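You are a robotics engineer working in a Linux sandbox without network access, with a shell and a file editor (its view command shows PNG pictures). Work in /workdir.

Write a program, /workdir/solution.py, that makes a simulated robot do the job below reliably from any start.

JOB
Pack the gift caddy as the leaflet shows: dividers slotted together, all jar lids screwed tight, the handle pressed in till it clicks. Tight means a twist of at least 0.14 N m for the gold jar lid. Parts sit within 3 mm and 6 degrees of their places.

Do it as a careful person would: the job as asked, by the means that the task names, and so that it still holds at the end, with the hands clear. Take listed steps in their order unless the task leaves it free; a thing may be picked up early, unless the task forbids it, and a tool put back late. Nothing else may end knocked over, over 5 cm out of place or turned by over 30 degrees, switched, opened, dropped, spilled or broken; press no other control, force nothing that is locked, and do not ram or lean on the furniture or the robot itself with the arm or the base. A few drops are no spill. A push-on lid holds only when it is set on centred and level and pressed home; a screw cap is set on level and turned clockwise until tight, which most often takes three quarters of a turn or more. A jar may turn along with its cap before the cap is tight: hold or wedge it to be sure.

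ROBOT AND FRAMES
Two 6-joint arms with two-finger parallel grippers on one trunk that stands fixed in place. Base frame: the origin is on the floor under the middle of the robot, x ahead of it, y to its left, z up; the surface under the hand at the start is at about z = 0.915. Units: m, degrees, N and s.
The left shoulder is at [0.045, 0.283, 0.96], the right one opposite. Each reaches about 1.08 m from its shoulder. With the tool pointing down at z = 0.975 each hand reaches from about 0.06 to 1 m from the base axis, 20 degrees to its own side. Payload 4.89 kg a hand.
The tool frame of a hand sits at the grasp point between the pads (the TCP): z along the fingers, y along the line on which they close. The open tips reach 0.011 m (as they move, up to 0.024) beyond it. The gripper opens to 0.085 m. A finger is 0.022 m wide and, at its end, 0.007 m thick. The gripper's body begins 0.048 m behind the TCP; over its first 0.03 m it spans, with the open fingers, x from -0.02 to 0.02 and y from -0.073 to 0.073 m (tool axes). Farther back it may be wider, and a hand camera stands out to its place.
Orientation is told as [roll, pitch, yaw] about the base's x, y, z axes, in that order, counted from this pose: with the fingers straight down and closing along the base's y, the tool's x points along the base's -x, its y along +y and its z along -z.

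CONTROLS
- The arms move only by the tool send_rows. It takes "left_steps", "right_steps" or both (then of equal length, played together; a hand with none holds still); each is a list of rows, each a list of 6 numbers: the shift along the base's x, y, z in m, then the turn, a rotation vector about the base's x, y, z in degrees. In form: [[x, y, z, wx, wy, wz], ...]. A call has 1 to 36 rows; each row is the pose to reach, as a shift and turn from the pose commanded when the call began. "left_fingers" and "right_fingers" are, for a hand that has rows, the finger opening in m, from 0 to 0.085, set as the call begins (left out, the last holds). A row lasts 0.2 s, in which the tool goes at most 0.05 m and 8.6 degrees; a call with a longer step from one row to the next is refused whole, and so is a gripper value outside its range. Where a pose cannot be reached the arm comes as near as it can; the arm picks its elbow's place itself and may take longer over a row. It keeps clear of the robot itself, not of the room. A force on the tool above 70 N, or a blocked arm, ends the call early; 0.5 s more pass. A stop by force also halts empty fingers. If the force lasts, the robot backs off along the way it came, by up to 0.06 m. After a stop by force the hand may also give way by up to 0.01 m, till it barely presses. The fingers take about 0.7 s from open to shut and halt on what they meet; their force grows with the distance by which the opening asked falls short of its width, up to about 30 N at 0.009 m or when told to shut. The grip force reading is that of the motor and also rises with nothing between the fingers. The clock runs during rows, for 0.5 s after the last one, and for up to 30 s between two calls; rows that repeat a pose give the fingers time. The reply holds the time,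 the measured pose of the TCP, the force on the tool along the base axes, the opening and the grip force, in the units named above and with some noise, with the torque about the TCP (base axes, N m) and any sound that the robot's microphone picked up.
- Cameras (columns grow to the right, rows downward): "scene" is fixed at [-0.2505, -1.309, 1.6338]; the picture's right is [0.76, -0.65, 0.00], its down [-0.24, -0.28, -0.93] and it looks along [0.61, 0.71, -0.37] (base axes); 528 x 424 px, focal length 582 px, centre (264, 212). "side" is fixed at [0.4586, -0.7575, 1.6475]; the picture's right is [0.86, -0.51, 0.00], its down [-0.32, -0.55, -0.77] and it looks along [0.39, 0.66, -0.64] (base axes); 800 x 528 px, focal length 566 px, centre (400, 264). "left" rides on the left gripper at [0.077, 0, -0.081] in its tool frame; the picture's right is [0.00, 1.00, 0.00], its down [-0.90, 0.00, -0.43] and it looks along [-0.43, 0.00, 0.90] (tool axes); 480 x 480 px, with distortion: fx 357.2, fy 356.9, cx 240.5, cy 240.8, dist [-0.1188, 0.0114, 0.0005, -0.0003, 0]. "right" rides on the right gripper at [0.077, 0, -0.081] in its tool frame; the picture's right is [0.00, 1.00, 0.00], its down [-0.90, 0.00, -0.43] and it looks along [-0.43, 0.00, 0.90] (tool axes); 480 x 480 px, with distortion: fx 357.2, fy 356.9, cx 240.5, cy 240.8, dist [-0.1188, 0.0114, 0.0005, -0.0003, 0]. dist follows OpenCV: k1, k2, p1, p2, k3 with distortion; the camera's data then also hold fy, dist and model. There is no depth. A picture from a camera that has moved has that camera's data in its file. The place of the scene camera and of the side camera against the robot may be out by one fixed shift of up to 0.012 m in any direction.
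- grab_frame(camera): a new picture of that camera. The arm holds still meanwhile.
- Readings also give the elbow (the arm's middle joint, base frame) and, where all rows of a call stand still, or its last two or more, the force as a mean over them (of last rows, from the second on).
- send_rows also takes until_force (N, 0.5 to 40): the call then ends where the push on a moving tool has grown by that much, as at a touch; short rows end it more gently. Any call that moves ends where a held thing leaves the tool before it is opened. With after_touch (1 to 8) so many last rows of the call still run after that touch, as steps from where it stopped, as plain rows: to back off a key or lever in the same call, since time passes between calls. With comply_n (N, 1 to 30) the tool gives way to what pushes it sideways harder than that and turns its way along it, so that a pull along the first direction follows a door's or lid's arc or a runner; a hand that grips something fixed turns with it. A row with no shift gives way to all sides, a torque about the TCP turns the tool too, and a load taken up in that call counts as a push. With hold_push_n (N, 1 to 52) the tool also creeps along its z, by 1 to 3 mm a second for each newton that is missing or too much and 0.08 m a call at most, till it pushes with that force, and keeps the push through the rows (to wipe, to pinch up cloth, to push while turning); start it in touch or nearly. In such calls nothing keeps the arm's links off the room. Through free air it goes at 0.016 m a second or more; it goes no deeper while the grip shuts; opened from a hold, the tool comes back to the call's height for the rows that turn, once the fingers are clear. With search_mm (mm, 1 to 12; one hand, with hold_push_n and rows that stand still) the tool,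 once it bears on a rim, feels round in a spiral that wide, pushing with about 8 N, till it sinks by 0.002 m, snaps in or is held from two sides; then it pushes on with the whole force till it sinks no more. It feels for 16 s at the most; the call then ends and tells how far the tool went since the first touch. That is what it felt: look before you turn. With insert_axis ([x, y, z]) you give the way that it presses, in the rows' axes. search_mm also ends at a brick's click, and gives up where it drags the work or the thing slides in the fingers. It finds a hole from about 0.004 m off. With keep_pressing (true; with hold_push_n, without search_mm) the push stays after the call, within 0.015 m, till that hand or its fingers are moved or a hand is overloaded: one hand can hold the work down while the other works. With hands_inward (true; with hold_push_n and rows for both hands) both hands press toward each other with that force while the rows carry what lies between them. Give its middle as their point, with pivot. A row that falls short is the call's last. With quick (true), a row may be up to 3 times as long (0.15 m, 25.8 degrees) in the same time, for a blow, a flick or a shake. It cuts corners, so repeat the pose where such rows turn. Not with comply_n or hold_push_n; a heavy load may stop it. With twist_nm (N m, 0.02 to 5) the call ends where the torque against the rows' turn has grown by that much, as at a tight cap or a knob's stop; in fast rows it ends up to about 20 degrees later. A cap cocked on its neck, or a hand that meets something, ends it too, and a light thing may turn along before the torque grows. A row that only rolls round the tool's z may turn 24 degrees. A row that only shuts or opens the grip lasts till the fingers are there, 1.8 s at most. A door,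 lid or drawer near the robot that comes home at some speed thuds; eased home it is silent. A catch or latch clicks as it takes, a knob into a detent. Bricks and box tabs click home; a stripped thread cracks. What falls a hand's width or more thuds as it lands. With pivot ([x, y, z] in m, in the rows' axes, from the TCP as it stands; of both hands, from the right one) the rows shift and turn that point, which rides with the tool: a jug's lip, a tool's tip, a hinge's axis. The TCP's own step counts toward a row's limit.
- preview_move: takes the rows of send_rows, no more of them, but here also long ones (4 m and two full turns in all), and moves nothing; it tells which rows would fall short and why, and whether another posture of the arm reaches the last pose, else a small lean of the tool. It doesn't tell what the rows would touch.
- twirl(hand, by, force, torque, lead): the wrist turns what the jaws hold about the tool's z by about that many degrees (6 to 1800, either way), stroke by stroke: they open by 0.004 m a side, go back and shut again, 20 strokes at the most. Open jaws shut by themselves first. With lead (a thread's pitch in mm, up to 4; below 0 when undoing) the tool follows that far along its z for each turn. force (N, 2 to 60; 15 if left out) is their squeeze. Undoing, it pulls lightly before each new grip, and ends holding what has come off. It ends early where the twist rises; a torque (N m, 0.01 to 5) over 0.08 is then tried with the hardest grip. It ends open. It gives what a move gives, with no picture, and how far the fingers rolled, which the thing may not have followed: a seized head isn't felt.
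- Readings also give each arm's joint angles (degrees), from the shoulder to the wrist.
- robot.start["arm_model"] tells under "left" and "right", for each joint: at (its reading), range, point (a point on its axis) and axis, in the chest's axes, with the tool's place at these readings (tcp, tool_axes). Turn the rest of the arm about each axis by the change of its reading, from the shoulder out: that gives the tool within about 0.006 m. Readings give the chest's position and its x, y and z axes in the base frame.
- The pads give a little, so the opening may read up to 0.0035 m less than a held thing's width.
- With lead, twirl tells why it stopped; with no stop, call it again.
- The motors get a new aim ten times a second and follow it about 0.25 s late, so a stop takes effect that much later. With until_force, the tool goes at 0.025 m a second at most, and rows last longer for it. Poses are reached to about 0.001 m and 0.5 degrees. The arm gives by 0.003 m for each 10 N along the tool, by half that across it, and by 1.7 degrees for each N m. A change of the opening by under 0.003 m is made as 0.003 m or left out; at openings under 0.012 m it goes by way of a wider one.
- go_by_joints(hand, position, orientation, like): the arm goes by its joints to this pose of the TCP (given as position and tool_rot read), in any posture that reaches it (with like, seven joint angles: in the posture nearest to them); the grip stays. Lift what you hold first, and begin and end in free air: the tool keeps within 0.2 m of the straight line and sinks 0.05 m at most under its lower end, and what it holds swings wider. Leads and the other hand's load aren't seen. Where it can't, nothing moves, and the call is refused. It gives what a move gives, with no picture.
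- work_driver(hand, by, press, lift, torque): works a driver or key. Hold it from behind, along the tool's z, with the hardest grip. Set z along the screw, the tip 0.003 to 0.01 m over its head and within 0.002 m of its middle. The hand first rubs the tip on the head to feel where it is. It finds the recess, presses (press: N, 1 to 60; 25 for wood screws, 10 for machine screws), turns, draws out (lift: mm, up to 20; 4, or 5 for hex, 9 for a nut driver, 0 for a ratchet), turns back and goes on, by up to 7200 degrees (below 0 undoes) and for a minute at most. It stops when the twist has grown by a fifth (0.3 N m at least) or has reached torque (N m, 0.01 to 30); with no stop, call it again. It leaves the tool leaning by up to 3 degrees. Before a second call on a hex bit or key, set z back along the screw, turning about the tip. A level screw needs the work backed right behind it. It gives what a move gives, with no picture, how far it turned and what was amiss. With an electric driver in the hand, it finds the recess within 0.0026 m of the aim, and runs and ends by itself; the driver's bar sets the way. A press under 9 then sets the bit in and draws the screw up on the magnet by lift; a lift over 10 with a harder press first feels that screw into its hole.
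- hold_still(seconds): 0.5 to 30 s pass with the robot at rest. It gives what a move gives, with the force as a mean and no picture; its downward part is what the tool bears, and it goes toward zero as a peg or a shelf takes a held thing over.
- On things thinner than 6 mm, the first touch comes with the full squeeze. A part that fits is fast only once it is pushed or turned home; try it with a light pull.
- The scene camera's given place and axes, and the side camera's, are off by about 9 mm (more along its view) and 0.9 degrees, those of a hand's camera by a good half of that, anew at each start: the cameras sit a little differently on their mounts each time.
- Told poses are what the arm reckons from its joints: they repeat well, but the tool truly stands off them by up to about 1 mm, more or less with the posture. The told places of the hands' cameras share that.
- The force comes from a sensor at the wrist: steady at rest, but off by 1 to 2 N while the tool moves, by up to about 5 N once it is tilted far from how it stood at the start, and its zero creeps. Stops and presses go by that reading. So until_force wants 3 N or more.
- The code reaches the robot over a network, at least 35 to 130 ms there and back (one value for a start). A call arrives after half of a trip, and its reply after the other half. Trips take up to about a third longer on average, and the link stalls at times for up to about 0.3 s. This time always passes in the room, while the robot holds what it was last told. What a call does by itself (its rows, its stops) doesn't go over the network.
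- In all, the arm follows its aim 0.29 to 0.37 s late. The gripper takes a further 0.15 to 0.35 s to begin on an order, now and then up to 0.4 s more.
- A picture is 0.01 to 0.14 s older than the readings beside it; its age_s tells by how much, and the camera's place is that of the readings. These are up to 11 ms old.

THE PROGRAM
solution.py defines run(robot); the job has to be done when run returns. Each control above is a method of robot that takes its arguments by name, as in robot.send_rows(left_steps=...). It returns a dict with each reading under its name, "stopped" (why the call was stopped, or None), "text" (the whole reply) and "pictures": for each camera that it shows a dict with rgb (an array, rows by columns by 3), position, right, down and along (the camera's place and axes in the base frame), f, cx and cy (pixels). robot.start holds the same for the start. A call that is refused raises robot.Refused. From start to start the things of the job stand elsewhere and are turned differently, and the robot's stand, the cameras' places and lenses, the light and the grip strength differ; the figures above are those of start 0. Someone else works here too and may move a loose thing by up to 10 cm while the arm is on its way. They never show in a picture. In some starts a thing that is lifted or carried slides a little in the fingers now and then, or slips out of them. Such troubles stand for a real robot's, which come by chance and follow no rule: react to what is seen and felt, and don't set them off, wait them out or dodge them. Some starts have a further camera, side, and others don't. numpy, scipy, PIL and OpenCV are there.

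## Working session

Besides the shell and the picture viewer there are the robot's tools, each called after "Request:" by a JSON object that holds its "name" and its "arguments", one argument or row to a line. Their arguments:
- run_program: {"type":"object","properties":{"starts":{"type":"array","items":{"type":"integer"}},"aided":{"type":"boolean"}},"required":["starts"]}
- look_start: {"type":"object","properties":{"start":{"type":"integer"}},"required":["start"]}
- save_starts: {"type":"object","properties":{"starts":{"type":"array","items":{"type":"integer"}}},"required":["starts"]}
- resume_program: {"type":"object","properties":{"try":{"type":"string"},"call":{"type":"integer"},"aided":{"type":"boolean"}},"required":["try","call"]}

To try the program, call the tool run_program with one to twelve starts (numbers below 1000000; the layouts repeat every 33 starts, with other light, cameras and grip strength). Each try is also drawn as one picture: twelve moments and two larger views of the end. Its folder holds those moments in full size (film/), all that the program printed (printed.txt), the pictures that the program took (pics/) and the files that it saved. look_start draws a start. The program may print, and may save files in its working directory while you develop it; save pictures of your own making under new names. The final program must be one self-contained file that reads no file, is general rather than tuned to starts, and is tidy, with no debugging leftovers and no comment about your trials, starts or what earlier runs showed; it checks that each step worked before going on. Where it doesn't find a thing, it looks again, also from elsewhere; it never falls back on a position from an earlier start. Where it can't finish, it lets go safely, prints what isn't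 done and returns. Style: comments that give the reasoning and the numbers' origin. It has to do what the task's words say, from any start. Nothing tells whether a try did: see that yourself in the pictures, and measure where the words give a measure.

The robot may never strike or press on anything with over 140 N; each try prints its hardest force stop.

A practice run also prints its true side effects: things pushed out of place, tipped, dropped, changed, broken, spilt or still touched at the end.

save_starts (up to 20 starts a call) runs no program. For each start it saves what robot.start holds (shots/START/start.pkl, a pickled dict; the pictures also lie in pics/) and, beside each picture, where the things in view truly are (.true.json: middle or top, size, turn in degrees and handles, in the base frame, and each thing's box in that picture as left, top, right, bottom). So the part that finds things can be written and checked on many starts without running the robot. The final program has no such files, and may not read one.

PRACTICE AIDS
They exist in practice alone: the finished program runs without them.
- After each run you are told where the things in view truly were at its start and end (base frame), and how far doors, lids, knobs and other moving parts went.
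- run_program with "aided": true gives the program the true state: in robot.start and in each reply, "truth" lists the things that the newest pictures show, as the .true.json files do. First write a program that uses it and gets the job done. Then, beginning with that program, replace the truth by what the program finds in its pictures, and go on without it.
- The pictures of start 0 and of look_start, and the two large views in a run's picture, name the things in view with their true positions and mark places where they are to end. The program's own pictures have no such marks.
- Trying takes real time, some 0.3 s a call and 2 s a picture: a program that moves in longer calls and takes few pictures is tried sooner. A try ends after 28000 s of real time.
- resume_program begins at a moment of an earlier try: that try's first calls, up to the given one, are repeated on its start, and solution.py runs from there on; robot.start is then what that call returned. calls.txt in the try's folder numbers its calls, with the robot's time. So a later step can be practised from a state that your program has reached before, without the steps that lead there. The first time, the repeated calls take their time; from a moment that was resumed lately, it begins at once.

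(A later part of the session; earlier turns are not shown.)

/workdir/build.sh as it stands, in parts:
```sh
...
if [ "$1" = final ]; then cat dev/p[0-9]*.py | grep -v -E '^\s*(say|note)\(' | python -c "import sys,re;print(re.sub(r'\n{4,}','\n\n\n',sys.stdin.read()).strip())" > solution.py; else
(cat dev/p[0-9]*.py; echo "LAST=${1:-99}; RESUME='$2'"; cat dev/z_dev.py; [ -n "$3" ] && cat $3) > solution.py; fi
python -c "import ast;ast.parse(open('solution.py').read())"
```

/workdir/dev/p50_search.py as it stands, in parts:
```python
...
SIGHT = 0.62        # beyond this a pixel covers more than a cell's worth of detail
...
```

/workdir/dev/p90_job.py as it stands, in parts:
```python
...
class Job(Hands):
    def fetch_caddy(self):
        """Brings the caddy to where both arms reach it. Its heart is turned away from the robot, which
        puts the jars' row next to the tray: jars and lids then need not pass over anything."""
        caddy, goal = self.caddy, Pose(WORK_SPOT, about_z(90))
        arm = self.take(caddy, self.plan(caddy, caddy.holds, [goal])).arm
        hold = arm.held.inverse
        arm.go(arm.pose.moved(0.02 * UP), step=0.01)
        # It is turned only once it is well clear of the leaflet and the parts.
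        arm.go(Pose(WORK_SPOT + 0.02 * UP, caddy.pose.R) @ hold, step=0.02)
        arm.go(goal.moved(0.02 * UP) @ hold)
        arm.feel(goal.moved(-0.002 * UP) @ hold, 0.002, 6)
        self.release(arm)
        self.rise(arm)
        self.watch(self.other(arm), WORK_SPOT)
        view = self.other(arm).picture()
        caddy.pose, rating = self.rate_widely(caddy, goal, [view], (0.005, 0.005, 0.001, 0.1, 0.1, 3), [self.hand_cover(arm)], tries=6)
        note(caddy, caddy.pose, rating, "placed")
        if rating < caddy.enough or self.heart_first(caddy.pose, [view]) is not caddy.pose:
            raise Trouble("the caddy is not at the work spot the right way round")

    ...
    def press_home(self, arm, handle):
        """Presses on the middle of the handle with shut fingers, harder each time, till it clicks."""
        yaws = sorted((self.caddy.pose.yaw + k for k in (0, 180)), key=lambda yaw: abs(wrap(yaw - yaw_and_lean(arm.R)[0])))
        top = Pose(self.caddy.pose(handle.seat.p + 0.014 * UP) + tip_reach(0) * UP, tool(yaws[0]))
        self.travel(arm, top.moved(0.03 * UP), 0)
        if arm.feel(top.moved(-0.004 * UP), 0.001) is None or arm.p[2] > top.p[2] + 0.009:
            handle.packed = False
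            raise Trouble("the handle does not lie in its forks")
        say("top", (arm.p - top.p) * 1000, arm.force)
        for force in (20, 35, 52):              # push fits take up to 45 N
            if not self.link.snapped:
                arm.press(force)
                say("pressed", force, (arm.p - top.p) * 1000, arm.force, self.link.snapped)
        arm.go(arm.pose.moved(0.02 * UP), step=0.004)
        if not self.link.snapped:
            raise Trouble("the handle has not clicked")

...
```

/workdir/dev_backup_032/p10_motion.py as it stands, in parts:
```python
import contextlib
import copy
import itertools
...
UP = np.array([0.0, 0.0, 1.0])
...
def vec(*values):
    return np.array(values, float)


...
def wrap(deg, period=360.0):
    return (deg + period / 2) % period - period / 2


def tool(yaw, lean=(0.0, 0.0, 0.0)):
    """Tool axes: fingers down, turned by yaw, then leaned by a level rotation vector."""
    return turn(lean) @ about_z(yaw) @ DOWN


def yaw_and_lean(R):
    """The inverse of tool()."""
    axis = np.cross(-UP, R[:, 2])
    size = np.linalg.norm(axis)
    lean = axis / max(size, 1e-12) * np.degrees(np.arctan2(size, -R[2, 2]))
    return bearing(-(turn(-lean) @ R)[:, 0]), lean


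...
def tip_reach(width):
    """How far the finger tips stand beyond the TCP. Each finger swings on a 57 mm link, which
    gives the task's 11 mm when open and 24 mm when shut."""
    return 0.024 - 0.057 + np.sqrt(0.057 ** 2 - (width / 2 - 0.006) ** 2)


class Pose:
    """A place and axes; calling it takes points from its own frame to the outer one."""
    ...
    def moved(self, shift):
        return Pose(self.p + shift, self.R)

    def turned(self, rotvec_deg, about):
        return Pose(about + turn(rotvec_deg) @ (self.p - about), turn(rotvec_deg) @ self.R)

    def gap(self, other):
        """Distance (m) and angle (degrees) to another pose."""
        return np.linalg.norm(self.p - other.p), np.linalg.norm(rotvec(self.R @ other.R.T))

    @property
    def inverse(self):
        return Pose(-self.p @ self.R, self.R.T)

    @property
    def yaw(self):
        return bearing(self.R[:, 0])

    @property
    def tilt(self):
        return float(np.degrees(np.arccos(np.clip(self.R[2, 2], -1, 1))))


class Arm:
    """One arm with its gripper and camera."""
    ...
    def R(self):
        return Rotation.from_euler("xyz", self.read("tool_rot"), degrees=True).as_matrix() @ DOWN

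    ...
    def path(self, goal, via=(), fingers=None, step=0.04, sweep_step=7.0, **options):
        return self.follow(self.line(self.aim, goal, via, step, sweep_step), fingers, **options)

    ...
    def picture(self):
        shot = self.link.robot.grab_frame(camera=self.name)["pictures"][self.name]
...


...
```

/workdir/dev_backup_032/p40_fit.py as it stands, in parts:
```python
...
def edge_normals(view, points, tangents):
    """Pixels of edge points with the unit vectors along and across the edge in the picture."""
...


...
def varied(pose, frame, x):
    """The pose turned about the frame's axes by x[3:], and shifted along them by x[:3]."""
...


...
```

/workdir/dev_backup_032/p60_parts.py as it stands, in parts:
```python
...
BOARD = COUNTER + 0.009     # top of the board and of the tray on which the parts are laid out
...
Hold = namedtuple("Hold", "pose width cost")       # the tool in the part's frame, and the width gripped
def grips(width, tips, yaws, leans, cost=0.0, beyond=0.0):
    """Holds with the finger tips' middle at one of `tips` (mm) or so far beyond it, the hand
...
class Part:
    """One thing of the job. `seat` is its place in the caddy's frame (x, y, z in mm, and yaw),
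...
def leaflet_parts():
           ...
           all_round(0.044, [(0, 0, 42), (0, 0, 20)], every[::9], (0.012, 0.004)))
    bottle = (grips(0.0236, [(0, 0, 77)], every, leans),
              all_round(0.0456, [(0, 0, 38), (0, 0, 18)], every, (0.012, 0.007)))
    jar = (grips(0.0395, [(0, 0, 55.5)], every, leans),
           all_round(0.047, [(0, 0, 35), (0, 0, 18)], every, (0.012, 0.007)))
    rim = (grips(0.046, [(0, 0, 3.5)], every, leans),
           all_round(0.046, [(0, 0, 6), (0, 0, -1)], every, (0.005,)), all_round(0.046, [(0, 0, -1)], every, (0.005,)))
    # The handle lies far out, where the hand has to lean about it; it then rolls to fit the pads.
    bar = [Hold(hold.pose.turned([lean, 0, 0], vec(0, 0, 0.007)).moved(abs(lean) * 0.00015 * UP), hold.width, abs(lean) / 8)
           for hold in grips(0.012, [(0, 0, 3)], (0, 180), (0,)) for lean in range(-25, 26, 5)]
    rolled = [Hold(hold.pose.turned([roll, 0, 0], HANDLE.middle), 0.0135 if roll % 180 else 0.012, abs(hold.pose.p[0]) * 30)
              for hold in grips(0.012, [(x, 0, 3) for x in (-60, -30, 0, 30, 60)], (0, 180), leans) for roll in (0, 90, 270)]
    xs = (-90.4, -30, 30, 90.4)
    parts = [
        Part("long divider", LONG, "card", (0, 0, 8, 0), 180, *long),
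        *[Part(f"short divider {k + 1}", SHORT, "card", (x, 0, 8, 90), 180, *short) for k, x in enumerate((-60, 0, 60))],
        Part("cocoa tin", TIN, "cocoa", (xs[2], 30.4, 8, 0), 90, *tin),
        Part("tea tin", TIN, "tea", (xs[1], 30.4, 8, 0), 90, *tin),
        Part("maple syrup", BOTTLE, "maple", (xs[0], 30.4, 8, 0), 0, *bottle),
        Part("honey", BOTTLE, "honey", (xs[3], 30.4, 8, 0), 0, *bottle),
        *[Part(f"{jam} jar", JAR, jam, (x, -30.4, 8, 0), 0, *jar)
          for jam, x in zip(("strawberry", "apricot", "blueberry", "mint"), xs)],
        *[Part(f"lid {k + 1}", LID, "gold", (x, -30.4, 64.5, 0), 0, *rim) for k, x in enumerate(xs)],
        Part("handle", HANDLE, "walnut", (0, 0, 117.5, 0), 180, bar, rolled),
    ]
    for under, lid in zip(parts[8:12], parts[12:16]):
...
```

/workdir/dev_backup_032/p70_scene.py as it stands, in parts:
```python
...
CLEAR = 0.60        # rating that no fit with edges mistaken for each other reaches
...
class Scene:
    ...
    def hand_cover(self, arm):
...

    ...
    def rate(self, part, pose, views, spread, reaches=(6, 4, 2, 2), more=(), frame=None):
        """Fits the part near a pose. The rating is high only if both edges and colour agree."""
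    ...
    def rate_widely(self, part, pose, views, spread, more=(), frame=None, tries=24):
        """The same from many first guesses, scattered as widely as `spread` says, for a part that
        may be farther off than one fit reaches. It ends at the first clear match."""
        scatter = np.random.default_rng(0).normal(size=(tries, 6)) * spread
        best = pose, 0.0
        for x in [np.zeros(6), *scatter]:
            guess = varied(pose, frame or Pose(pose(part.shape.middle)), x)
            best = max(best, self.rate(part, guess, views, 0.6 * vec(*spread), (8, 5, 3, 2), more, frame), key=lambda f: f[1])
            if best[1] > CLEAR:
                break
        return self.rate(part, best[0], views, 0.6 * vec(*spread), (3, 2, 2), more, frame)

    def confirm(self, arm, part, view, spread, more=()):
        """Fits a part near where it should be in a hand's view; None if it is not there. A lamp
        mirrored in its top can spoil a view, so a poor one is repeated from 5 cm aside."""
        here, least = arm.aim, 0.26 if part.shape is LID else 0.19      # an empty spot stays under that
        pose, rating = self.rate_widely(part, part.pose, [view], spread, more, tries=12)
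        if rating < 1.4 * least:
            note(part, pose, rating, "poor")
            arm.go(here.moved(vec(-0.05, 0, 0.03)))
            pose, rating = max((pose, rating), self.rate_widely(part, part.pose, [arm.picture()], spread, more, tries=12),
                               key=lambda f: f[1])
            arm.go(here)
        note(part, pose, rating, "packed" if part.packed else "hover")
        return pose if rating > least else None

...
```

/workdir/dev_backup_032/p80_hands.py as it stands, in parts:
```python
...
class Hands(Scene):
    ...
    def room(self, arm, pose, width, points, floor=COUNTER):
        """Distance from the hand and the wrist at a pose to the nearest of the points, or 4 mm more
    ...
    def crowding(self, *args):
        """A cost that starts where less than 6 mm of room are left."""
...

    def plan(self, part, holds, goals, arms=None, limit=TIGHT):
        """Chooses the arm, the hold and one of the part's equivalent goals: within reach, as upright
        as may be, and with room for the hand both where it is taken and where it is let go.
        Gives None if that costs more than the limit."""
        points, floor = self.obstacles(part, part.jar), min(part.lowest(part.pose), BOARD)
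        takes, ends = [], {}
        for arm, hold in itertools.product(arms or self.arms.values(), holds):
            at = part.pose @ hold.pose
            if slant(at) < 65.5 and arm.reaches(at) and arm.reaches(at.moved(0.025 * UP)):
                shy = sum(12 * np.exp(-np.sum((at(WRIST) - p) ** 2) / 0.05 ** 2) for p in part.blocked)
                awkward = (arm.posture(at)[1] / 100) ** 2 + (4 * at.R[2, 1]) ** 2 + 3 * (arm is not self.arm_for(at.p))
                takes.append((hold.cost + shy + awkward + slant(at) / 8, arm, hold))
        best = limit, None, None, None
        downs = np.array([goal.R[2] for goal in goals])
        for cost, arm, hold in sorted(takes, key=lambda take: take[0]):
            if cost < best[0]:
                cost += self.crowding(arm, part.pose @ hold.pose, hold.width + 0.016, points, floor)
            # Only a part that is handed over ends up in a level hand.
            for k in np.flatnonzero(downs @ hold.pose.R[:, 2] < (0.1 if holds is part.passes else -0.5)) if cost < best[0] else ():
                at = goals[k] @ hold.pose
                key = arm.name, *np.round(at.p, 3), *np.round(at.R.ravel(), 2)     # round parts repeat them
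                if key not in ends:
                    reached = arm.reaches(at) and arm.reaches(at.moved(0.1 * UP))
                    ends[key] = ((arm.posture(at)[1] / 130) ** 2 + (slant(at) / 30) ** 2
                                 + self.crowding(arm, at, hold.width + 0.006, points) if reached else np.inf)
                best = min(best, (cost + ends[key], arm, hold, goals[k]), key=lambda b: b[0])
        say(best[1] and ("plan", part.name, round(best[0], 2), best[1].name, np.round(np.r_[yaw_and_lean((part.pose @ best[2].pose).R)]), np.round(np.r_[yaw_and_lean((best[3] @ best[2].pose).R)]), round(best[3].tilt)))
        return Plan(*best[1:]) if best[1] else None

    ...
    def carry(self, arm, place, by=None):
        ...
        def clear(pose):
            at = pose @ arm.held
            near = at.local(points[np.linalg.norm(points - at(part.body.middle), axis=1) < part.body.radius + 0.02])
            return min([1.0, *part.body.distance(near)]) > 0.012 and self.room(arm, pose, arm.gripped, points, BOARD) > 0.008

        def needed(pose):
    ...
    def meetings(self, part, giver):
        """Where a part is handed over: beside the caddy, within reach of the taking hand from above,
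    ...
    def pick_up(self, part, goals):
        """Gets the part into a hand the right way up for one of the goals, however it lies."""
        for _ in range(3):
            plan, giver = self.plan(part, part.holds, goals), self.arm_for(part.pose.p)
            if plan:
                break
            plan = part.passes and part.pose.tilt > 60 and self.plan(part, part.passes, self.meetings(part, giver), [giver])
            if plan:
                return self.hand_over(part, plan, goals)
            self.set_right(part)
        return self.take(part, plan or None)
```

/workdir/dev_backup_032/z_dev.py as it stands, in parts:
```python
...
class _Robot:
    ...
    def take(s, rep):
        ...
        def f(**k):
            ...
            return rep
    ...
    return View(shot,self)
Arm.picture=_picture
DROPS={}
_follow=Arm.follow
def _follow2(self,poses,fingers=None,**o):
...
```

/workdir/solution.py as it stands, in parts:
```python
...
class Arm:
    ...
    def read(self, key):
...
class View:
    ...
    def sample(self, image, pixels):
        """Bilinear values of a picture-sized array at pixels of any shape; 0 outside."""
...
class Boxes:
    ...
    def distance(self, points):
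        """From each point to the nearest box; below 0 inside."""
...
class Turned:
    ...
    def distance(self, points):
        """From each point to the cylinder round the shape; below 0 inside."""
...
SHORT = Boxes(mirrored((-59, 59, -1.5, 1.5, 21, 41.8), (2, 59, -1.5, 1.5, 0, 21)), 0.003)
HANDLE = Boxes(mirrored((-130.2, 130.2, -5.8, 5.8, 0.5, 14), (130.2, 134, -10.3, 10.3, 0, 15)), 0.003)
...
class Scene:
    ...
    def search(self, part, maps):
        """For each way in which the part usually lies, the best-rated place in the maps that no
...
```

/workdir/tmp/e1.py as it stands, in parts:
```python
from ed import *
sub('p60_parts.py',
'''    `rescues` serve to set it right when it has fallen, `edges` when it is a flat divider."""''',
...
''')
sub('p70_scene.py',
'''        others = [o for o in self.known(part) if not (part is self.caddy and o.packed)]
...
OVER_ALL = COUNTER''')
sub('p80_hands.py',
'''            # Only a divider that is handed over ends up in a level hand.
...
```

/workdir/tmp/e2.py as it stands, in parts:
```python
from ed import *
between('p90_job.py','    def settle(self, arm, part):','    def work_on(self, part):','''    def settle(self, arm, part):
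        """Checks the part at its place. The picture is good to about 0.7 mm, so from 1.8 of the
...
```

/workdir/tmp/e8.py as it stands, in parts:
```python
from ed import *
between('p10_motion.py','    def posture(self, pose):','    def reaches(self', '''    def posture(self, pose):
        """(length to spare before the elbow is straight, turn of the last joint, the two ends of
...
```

```bash
cd /workdir && cat dev/p40_fit.py dev/p50_search.py | grep -v -E '^\s*(say|note)\('
```

```text
# ---------------------------------------------------------------------------------------------
# Fitting shapes to pictures
# ---------------------------------------------------------------------------------------------

EDGE_STEP = 5.0     # tone change per pixel that counts as half an edge; grain gives about 1 to 2


def in_sight(points, view, others):
    """Which points the view has in its field, and hidden by none of the (shape, pose) pairs."""
    keep = view.sees(points)
    rays = view.p - points
    rays /= np.linalg.norm(rays, axis=1, keepdims=True)
    for shape, pose in others:
        if shape.inside(pose.local(view.p)):      # the camera's own hand, masked already
            continue
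        offset = pose(shape.middle) - points
        near = keep & ((offset ** 2).sum(1) - (offset * rays).sum(1) ** 2 < shape.radius ** 2)
        if near.any():
            keep[near] = ~shape.hides(pose.local(points[near]), pose.local(view.p))
    return keep


def shown_edges(shape, pose, view, others=()):
    """Points and directions, in the shape's frame, of the edges that the view should show."""
    points, tangents = shape.edges(pose.local(view.p))
    keep = in_sight(pose(points), view, others)
    return points[keep], tangents[keep]


def edge_normals(view, points, tangents):
    """Pixels of edge points with the unit vectors along and across the edge in the picture."""
    pixels = view.project(points)
    along = view.project(points + 1e-4 * tangents) - pixels
    along /= np.linalg.norm(along, axis=1, keepdims=True) + 1e-12
    return pixels, along, along[:, ::-1] * [1, -1]


def nearest_edges(view, points, tangents, reach):
    """Seeks the picture's edge within `reach` pixels across each model edge.
    Gives the pixel found, the direction across the edge and a weight from 0 to 1."""
    pixels, along, across = edge_normals(view, points, tangents)
    offsets = np.arange(-reach - 1, reach + 1.25, 0.5)
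    strip = (pixels[:, None, None] + offsets[:, None, None] * across[:, None, None]
             + np.arange(-2, 2.1)[:, None] * along[:, None, None])
    profile = view.sample(view.tones, strip).mean(2)
    strength = np.linalg.norm(profile[:, 2:] - profile[:, :-2], axis=-1)
    middle, offsets = strength[:, 1:-1], offsets[2:-2]
    peaks = (middle >= strength[:, :-2]) & (middle >= strength[:, 2:])
    merit = peaks * np.sqrt(middle) * np.exp(-0.5 * (offsets / (0.8 * reach)) ** 2)
    rows, best = np.arange(len(points)), merit.argmax(1)
    shift = offsets[best] + 0.5 * peak_offset(*[strength[rows, best + k] for k in range(3)])
    found = middle[rows, best] * peaks[rows, best]
    return pixels + shift[:, None] * across, across, found ** 2 / (found ** 2 + EDGE_STEP ** 2)


def varied(pose, frame, x):
    """The pose turned about the frame's axes by x[3:], and shifted along them by x[:3]."""
    return pose.turned(frame.R @ x[3:], frame.p).moved(frame.R @ x[:3])


def fit(shape, guess, views, spread, others=(), reaches=(5, 3, 2, 2), frame=None):
    """Moves the pose till the shape's edges lie on the pictures' edges. `spread` says how far the
    guess may be off: along each axis of the frame in m, and about each in degrees.
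    Gives the pose and the share of its shown edges that the pictures bear out."""
    spread, frame = np.array(spread, float), frame or Pose(guess(shape.middle))
    x, support = np.zeros(6), 0.0

    def posed(x):
        return varied(guess, frame, x)

    for k, reach in enumerate(reaches):
        pose = posed(x)
        if k % 2 == 0:          # what is hidden changes little from one round to the next
            shown = [(view, *shown_edges(shape, pose, view, others)) for view in views]
        seen = [(view, points, *nearest_edges(view, pose(points), tangents @ pose.R.T, reach))
                for view, points, tangents in shown if len(points) >= 5]
        if not seen:
            return guess, 0.0
        weight = np.concatenate([s[4] for s in seen])
        trust = np.concatenate([np.full(len(s[1]), s[0].weight) for s in seen])

        def gaps(x):
            pose = posed(x)
            return np.concatenate([((v.project(pose(q)) - at) * across).sum(1) for v, q, at, across, _ in seen])

        # The steps are so small that the gaps are linear in them.
        gap, start = gaps(x), x
        slope = np.stack([(gaps(x + step) - gap) / step.sum() for step in np.diag([1e-5] * 3 + [1e-2] * 3)], 1) * spread
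        for _ in range(4):
            left = gap + slope @ ((x - start) / spread)
            # Neighbouring edge points err together, so each counts as if good to 2 pixels only.
            w = trust * weight / (1 + (left / (0.25 * reach)) ** 2) / 2.0 ** 2
            x = x - spread * np.linalg.solve(np.einsum("ni,n,nj->ij", slope, w, slope) + np.eye(6),
                                             (w * left) @ slope + x / spread)
        support = float(np.mean(weight * (np.abs(gaps(x)) < 1.2)))
    return posed(x), support



def lengthwise(shape, pose, views, others, span):
    """A fit hardly notices a shift along a long shape, so the edges that run across it are tried
    at every half millimetre within the span."""
    shifts = np.arange(-span, span + 1e-4, 0.0005)
    merit = -np.abs(shifts)         # decides only where none of those edges is in sight
    for view in views:
        points, tangents = shown_edges(shape, pose, view, others)
        across = np.abs(tangents[:, 0]) < 0.5
        if across.any():
            moved = np.concatenate([points[across] + [shift, 0, 0] for shift in shifts])
            pixels, _, normal = edge_normals(view, pose(moved), np.tile(tangents[across] @ pose.R.T, (len(shifts), 1)))
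            step = ((view.sample(view.tones, pixels + normal / 2) - view.sample(view.tones, pixels - normal / 2)) ** 2).sum(1)
            merit += view.weight * (step / (step + 4 * EDGE_STEP ** 2)).reshape(len(shifts), -1).sum(1)
    return pose.moved(shifts[merit.argmax()] * pose.R[:, 0])

# ---------------------------------------------------------------------------------------------
# Searching the counter
# ---------------------------------------------------------------------------------------------

CELL = 0.002        # grid of the maps; a pixel covers about 1 mm at the distance of an overview
MARGIN = 72         # cells round the searched area, for the caddy's half diagonal
SIGHT = 0.62        # beyond this a pixel covers more than a cell's worth of detail
WAYS = 8            # edge directions told apart


class Maps:
    """The views laid onto level planes. Seen so, a level edge or a point of a thing falls on the
    same cell in every view, and moving the thing only shifts its pattern."""

    def __init__(self, views, lo, hi):
        self.views, self.lo = views, np.array(lo[:2])
        self.count = np.ceil((np.array(hi[:2]) - self.lo) / (2 * CELL)).astype(int) + 1
        self.ticks = [self.lo[k] + CELL * np.arange(-MARGIN, 2 * self.count[k] + MARGIN) for k in (0, 1)]
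        self.layers = {}

    def patches(self, z):
        """For each view: the block of cells round its field, their pixels, and which it sees."""
        border = vec(*[(u, v) for u in (0, 240, 479) for v in (0, 240, 479)])
        for view in self.views:
            field = np.clip(view.on_level(border, z), view.p - 0.8 * SIGHT, view.p + 0.8 * SIGHT)
            block = tuple(slice(*np.searchsorted(t, (c.min(), c.max()))) for t, c in zip(self.ticks, field.T))
            x, y = np.meshgrid(self.ticks[0][block[0]], self.ticks[1][block[1]], indexing="ij")
            if min(x.shape) > 3:
                grid = np.dstack([x, y, np.full_like(x, z)])
                pixels = view.project(grid).astype(np.float32)
                yield view, block, pixels, view.sample(view.clear, pixels) * (((grid - view.p) ** 2).sum(-1) < SIGHT ** 2)

    def layer(self, z, what):
        """Mean over the views of a colour's likeness, or of the edges that run one way (0 to 255)."""
        if (z, what) not in self.layers:
            kinds = [what] if what in COLOURS else range(WAYS)
            *sums, watchers = np.zeros((len(kinds) + 1, *map(len, self.ticks)), np.float32)
            for view, block, pixels, clear in self.patches(z):
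                watchers[block] += clear
                if what in COLOURS:
                    sums[0][block] += view.likeness(what, pixels) * clear
                    continue
                tones = view.sample(view.tones, pixels)
                dx, dy = [cv2.Sobel(tones, -1, *d, scale=0.125) for d in ((0, 1), (1, 0))]
                xx, yy, xy = [np.einsum("ijk,ijk->ij", a, b) for a, b in ((dx, dx), (dy, dy), (dx, dy))]
                strength = (xx + yy) / (xx + yy + EDGE_STEP ** 2) * cv2.erode(clear, None)
                for k in kinds:
                    c, s, _ = np.float32(heading(180 * k / WAYS + 90))
                    share = (c * c * xx + s * s * yy + 2 * c * s * xy) / (xx + yy + 1e-6)
                    sums[k][block] += cv2.dilate(strength * np.square(share * share * share), None)
            self.layers.update({(z, k): np.uint8(255 * total / np.maximum(watchers, 1)) for k, total in zip(kinds, sums)})
        return self.layers[z, what]

    def mean(self, points, whats, step):
        """For each place of the area: the mean of the layers under the points moved there."""
        total = np.zeros(self.count, np.uint16)
        cells = np.round(points[:, :2] / CELL).astype(int) + MARGIN
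        for (i, j), z, what in zip(cells, np.round(points[:, 2] / step) * step, whats):
            total += self.layer(round(z, 4), what)[i:i + 2 * self.count[0]:2, j:j + 2 * self.count[1]:2]
        return total / np.float32(255 * len(points))

    def likely(self, shape, colour, rest, yaws):
        """Places for a shape that lies as `rest` does, turned by one of the yaws: best first."""
        points, tangents = shape.edges(rest.local(rest(shape.middle) + 5 * UP + [0.01, 0.01, 0]))
        points, tangents = rest(points), tangents @ rest.R.T
        # Low edges are mostly hidden in a slanted view; upright ones are not level.
        keep = (np.abs(tangents[:, 2]) < 0.5) & (points[:, 2] > COUNTER + 0.3 * (points[:, 2].max() - COUNTER))
        pick = np.random.default_rng(0).permutation
        chosen = pick(np.flatnonzero(keep))[:160]
        points, tangents, faces = points[chosen], tangents[chosen], pick(rest(shape.faces))[:100]
        faces = faces + 0.15 * (rest(shape.middle) - faces)
        # Just outside the shape the colour should end; that rules out the borders of large areas.
        lo, hi = faces.min(0) - 0.016, faces.max(0) + 0.016
        round_it = [(1 - t) * lo + t * hi for t in vec(*[c for u in np.linspace(0, 1, 8) for side in (0, 1)
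                                                         for c in ((u, side, 0.5), (side, u, 0.5))])]
        scores = []
        for yaw in yaws:
            Q = about_z(yaw)
            ways = [int(round((bearing(t) + yaw) / 180 * WAYS)) % WAYS for t in tangents]
            inside, outside = [self.mean(p @ Q.T, [colour] * len(p), 0.012) for p in (faces, np.array(round_it))]
            scores.append(self.mean(points @ Q.T, ways, 0.004) * np.sqrt(np.maximum(inside - 0.8 * outside, 0)))
        best, which = np.max(scores, 0), np.argmax(scores, 0)
        while best.max() > 0.1:
            i, j = np.unravel_index(best.argmax(), best.shape)
            yield Pose([*(self.lo + 2 * CELL * vec(i, j)), 0], about_z(yaws[which[i, j]])) @ rest
            best[max(i - 2, 0):i + 3, max(j - 2, 0):j + 3] = 0      # a fit reaches that far


def colour_field(colour, views, centre, half, others):
    """A grid over the counter, indexed [x, y, z], of how much the views that see each point show
    the colour there. A point that none sees counts as 0.25, one inside a known thing as -1."""
    layers = []
    for z in np.arange(COUNTER, COUNTER + 0.16, 2 * CELL):
        grid = level_grid(centre, half, 2 * CELL, z)
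        points = grid.reshape(-1, 3)
        seen = np.array([in_sight(points, view, others) for view in views])
        tint = np.array([view.likeness(colour, view.project(points)) for view in views])
        layer = ((tint * seen).sum(0) + 0.125) / (seen.sum(0) + 0.5)
        for shape, pose in others:
            layer[shape.inside(pose.local(points))] = -1
        layers.append(layer.reshape(grid.shape[:2]))
    return np.dstack([-np.ones_like(layers[0]), *layers])


def tumbled(shape, colour, views, centre, others, half=0.14):
    """Poses, best first, for a shape that may lie any way and at any height round a spot: many
    random ones climb to where the shape is full of the colour and a shell round it is not."""
    field = colour_field(colour, views, centre, half, others)
    corner = vec(centre[0] - half, centre[1] - half, COUNTER - 2 * CELL)
    rng = np.random.default_rng(0)
    skin = rng.permutation(shape.faces)[:70] - shape.middle
    extent = np.abs(skin).max(0)
    body, shell = skin * np.maximum(1 - 0.002 / extent, 0), skin * (1 + 0.009 / extent)

    def merit(p, R):
        inside, outside = [map_coordinates(field, ((p[:, None] + q @ R.transpose(0, 2, 1) - corner) / (2 * CELL)).T,
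                                           order=1, mode="nearest") for q in (body, shell)]
        return inside.mean(0) - 0.6 * np.maximum(outside, 0).mean(0)

    odds = np.maximum(field - 0.5 * uniform_filter(np.maximum(field, 0), 25), 0).ravel() ** 4 + 1e-12
    p = corner + 2 * CELL * np.array(np.unravel_index(rng.choice(odds.size, 4000, p=odds / odds.sum()), field.shape)).T
    R = Rotation.random(len(p), 0).as_matrix()
    score = merit(p, R)
    for k, step in enumerate(np.geomspace(0.012, 0.001, 60)):
        best = np.argsort(-score)[:max(int(4000 * 0.85 ** k), 400)]
        p, R, score = p[best], R[best], score[best]
        new_p = p + rng.normal(size=p.shape) * step * rng.random((len(p), 1))
        new_R = turn(np.degrees(rng.normal(size=p.shape) * step / shape.radius) * 2 * rng.random((len(p), 1))) @ R
        new = merit(new_p, new_R)
        better = new > score
        p[better], R[better], score[better] = new_p[better], new_R[better], new[better]
    # Poses are told apart by their middle and their top; a fit bridges 6 mm.
    marks, left = np.c_[p, p + shape.radius * R[:, :, 2]], np.argsort(-score)
    while len(left):
        yield Pose(p[left[0]] - R[left[0]] @ shape.middle, R[left[0]])
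        left = left[np.abs(marks[left] - marks[left[0]]).max(1) > 0.006]


def colour_share(shape, colour, pose, views, others=()):
    """How much of the shape's shown surface has the colour."""
    values, some = [[]], shape.faces[::1 + len(shape.faces) // 250]
    for view in views:
        points = some[~shape.hides(some, pose.local(view.p))]
        points = pose(points + 0.1 * (shape.middle - points))
        points = points[in_sight(points, view, others)]
        if len(points):
            values.append(view.likeness(colour, view.project(points)))
    values = np.concatenate(values)
    return float(values.sum() / max(len(values), 15))
```

```bash
cd /workdir && cat > tmp/lint.py <<'E'
import ast,re,collections
src=open('/workdir/solution.py').read(); t=ast.parse(src)
used=collections.Counter()
for n in ast.walk(t):
    if isinstance(n,ast.Name) and isinstance(n.ctx,ast.Load): used[n.id]+=1
    if isinstance(n,ast.Attribute) and isinstance(n.ctx,ast.Load): used['.'+n.attr]+=1
for n in t.body:
    if isinstance(n,(ast.FunctionDef,ast.ClassDef)) and not used[n.name]: print('unused top',n.name)
    if isinstance(n,ast.Assign):
        for x in n.targets:
            if isinstance(x,ast.Name) and not used[x.id]: print('unused const',x.id)
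    if isinstance(n,(ast.Import,ast.ImportFrom)):
        for a in n.names:
            if not used[(a.asname or a.name).split('.')[0]]: print('unused import',a.name)
    if isinstance(n,ast.ClassDef):
        for m in n.body:
            if isinstance(m,ast.FunctionDef) and not m.name.startswith('__') and not used['.'+m.name]: print('unused method',n.name,m.name)
for n in ast.walk(t):
    if isinstance(n,ast.Attribute) and isinstance(n.ctx,ast.Store) and not used['.'+n.attr]: print('attr never read',n.attr,n.lineno)
    if isinstance(n,ast.FunctionDef):
        st={x.id for x in ast.walk(n) if isinstance(x,ast.Name) and isinstance(x.ctx,ast.Store)}|{a.arg for a in n.args.args}
        ld={x.id for x in ast.walk(n) if isinstance(x,ast.Name) and isinstance(x.ctx,ast.Load)}
        for v in st-ld-{'_','self'}: print('unused var',n.name,v)
for i,l in enumerate(src.splitlines(),1):
    if len(l)>120: print(i,len(l),l.strip()[:60])
    if '#' in l and re.search(r'\b(trial|start \d|run \d|tried|earlier|debug|TODO)\b',l.split('#',1)[1]): print('COMMENT',i,l)
E
python tmp/lint.py; grep -n -E 'self\.link\.reply\[|\.force\b|\.torque\b' solution.py
```

```text
unused method Arm force
unused method Arm torque
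unused top run
767 126 step = ((view.sample(view.tones, pixels + normal / 2) - view
801 122 yield view, block, pixels, view.sample(view.clear, pixels) *
821 122 self.layers.update({(z, k): np.uint8(255 * total / np.maximu
1042 124 bar = [Hold(hold.pose.turned([lean, 0, 0], vec(0, 0, 0.007))
1044 124 rolled = [Hold(hold.pose.turned([roll, 0, 0], HANDLE.middle)
1045 125 for hold in grips(0.012, [(x, 0, 3) for x in (-60, -30, 0, 3
1049 121 *[Part(f"short divider {k + 1}", SHORT, "card", (x, 0, 8, 90
1193 126 best = max(best, self.rate(part, guess, views, 0.6 * vec(*sp
1205 122 pose, rating = max((pose, rating), self.rate_widely(part, pa
1437 131 for k in np.flatnonzero(downs @ hold.pose.R[:, 2] < (0.1 if 
1467 125 return min([1.0, *part.body.distance(near)]) > 0.012 and sel
1637 124 plan = part.passes and part.pose.tilt > 60 and self.plan(par
1664 135 caddy.pose, rating = self.rate_widely(caddy, goal, [view], (
1772 123 yaws = sorted((self.caddy.pose.yaw + k for k in (0, 180)), k
142:        return np.array(self.link.reply[f"{self.name}_{key}"], float)
```

```bash
cd /workdir && cp -r dev dev_backup_033 && python - <<'E'
def sub(f,a,b):
    p='dev/'+f; s=open(p).read(); assert s.count(a)==1,(f,a,s.count(a)); open(p,'w').write(s.replace(a,b))
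sub('p10_motion.py','import contextlib\n','''"""Packs the gift caddy as its leaflet shows.

The hand cameras are calibrated on the bare counter, and every part is found by fitting its shape to
their pictures. The caddy is brought to a spot that both arms reach. Each part is then looked at once
more, gripped, measured in the hand, felt down to its seat and checked there; lids are screwed down to
a set twist, and the handle is pressed till it clicks. A step that goes wrong frees the hands, finds
the part anew and starts over.

Lengths are in m and angles in degrees, unless said otherwise.
"""

import contextlib
''')
sub('p10_motion.py','''    @property
    def force(self):
        return self.read("wrist_force")

    @property
    def torque(self):
        return self.read("ft_torque")

''','')
sub('z_dev.py',"Arm.picture=_picture\n","Arm.picture=_picture\nArm.force=property(lambda s:s.read('wrist_force')); Arm.torque=property(lambda s:s.read('ft_torque'))\n")
sub('p40_fit.py','''            pixels, _, normal = edge_normals(view, pose(moved), np.tile(tangents[across] @ pose.R.T, (len(shifts), 1)))
            step = ((view.sample(view.tones, pixels + normal / 2) - view.sample(view.tones, pixels - normal / 2)) ** 2).sum(1)
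''','''            pixels, _, normal = edge_normals(view, pose(moved), np.tile(tangents[across] @ pose.R.T, (len(shifts), 1)))
            ahead, behind = [view.sample(view.tones, pixels + side * normal) for side in (0.5, -0.5)]
            step = ((ahead - behind) ** 2).sum(1)
''')
sub('p50_search.py','''                yield view, block, pixels, view.sample(view.clear, pixels) * (((grid - view.p) ** 2).sum(-1) < SIGHT ** 2)
''','''                near = ((grid - view.p) ** 2).sum(-1) < SIGHT ** 2
                yield view, block, pixels, view.sample(view.clear, pixels) * near
''')
sub('p50_search.py','''            self.layers.update({(z, k): np.uint8(255 * total / np.maximum(watchers, 1)) for k, total in zip(kinds, sums)})
''','''            for kind, total in zip(kinds, sums):
                self.layers[z, kind] = np.uint8(255 * total / np.maximum(watchers, 1))
''')
sub('p60_parts.py','''    bar = [Hold(hold.pose.turned([lean, 0, 0], vec(0, 0, 0.007)).moved(abs(lean) * 0.00015 * UP), hold.width, abs(lean) / 8)
           for hold in grips(0.012, [(0, 0, 3)], (0, 180), (0,)) for lean in range(-25, 26, 5)]
    rolled = [Hold(hold.pose.turned([roll, 0, 0], HANDLE.middle), 0.0135 if roll % 180 else 0.012, abs(hold.pose.p[0]) * 30)
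              for hold in grips(0.012, [(x, 0, 3) for x in (-60, -30, 0, 30, 60)], (0, 180), leans) for roll in (0, 90, 270)]
''','''    bar = [Hold(hold.pose.turned([lean, 0, 0], vec(0, 0, 0.007)).moved(abs(lean) * 0.00015 * UP),
                hold.width, abs(lean) / 8)
           for hold in grips(0.012, [(0, 0, 3)], (0, 180), (0,)) for lean in range(-25, 26, 5)]
    rolled = [Hold(hold.pose.turned([roll, 0, 0], HANDLE.middle),
                   0.0135 if roll % 180 else 0.012, abs(hold.pose.p[0]) * 30)
              for hold in grips(0.012, [(x, 0, 3) for x in (-60, -30, 0, 30, 60)], (0, 180), leans)
              for roll in (0, 90, 270)]
''')
sub('p60_parts.py','''        *[Part(f"short divider {k + 1}", SHORT, "card", (x, 0, 8, 90), 180, *short) for k, x in enumerate((-60, 0, 60))],
''','''        *[Part(f"short divider {k + 1}", SHORT, "card", (x, 0, 8, 90), 180, *short)
          for k, x in enumerate((-60, 0, 60))],
''')
sub('p70_scene.py','''        best = pose, 0.0
        for x in [np.zeros(6), *scatter]:
            guess = varied(pose, frame or Pose(pose(part.shape.middle)), x)
            best = max(best, self.rate(part, guess, views, 0.6 * vec(*spread), (8, 5, 3, 2), more, frame), key=lambda f: f[1])
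            if best[1] > CLEAR:
                break
        return self.rate(part, best[0], views, 0.6 * vec(*spread), (3, 2, 2), more, frame)
''','''        best, each = (pose, 0.0), 0.6 * vec(*spread)
        for x in [np.zeros(6), *scatter]:
            guess = varied(pose, frame or Pose(pose(part.shape.middle)), x)
            best = max(best, self.rate(part, guess, views, each, (8, 5, 3, 2), more, frame), key=lambda f: f[1])
            if best[1] > CLEAR:
                break
        return self.rate(part, best[0], views, each, (3, 2, 2), more, frame)
''')
sub('p70_scene.py','''            pose, rating = max((pose, rating), self.rate_widely(part, part.pose, [arm.picture()], spread, more, tries=12),
                               key=lambda f: f[1])
''','''            second = self.rate_widely(part, part.pose, [arm.picture()], spread, more, tries=12)
            pose, rating = max((pose, rating), second, key=lambda f: f[1])
''')
sub('p80_hands.py','''            if cost < best[0]:
                cost += self.crowding(arm, part.pose @ hold.pose, hold.width + 0.016, points, floor)
            # Only a part that is handed over ends up in a level hand.
            for k in np.flatnonzero(downs @ hold.pose.R[:, 2] < (0.1 if holds is part.passes else -0.5)) if cost < best[0] else ():
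''','''            if cost < best[0]:
                cost += self.crowding(arm, part.pose @ hold.pose, hold.width + 0.016, points, floor)
            if cost >= best[0]:
                continue
            # Only a part that is handed over ends up in a level hand.
            for k in np.flatnonzero(downs @ hold.pose.R[:, 2] < (0.1 if holds is part.passes else -0.5)):
''')
sub('p80_hands.py','''            return min([1.0, *part.body.distance(near)]) > 0.012 and self.room(arm, pose, arm.gripped, points, BOARD) > 0.008
''','''            return (part.body.distance(near) > 0.012).all() and self.room(arm, pose, arm.gripped, points, BOARD) > 0.008
''')
sub('p80_hands.py','''            plan = part.passes and part.pose.tilt > 60 and self.plan(part, part.passes, self.meetings(part, giver), [giver])
            if plan:
''','''            if part.passes and part.pose.tilt > 60:
                plan = self.plan(part, part.passes, self.meetings(part, giver), [giver])
            if plan:
''')
sub('p80_hands.py','return self.take(part, plan or None)','return self.take(part, plan)')
sub('p90_job.py','''        caddy.pose, rating = self.rate_widely(caddy, goal, [view], (0.005, 0.005, 0.001, 0.1, 0.1, 3), [self.hand_cover(arm)], tries=6)
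''','''        spread = 0.005, 0.005, 0.001, 0.1, 0.1, 3
        caddy.pose, rating = self.rate_widely(caddy, goal, [view], spread, [self.hand_cover(arm)], tries=6)
''')
sub('p90_job.py','''        yaws = sorted((self.caddy.pose.yaw + k for k in (0, 180)), key=lambda yaw: abs(wrap(yaw - yaw_and_lean(arm.R)[0])))
        top = Pose(self.caddy.pose(handle.seat.p + 0.014 * UP) + tip_reach(0) * UP, tool(yaws[0]))
''','''        now = yaw_and_lean(arm.R)[0]
        yaw = now + wrap(self.caddy.pose.yaw - now, 180)        # the nearer way round
        top = Pose(self.caddy.pose(handle.seat.p + 0.014 * UP) + tip_reach(0) * UP, tool(yaw))
''')
E
./build.sh final && python tmp/lint.py; python - <<'E'
import sys; sys.path.insert(0,'/workdir')
import numpy as np, solution as S
for b in (S.JAR_GLASS,S.LONG,S.LID): print(b.distance(np.zeros((0,3))), (b.distance(np.zeros((0,3)))>0.012).all())
E
rm -rf __pycache__; sed -n '/def begin/,$p' solution.py
```

```text
unused top run
[] True
[] True
[] True
    def begin(self):
        for arm in self.arms.values():
            self.calibrate(arm)
        for _ in range(3):      # loads are carried low, so all that stands in their way has to be known
            if not all(part.sure for part in [self.caddy, *self.parts]):
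                self.survey()

    def sequence(self):
        """The leaflet's order. Before the handle covers them, all that later parts may have nudged
        are checked once more."""
        *contents, handle = self.parts
        again = [part for part in contents[:-1] if part.shape in (TIN, BOTTLE, LID)]
        return [self.caddy, *contents, *again, handle]

    def end(self):
        for arm in self.arms.values():
            self.persist(lambda: self.stand_aside(arm))
        undone = [f"{part.name} ({part.fault})" for part in [self.caddy, *self.parts] if not part.done]
        print("Not done: " + "; ".join(undone) if undone else "The caddy is packed.")


def run(robot):
    job = Job(robot)
    fault = job.persist(job.begin)
    if fault:
        print(f"Nothing is packed: {fault}")
    else:
        for part in job.sequence():
            job.attempt(part)
        job.end()
```

```bash
cd /workdir && cp solution.py tmp/final_034.py
```

```text
(no output)
```

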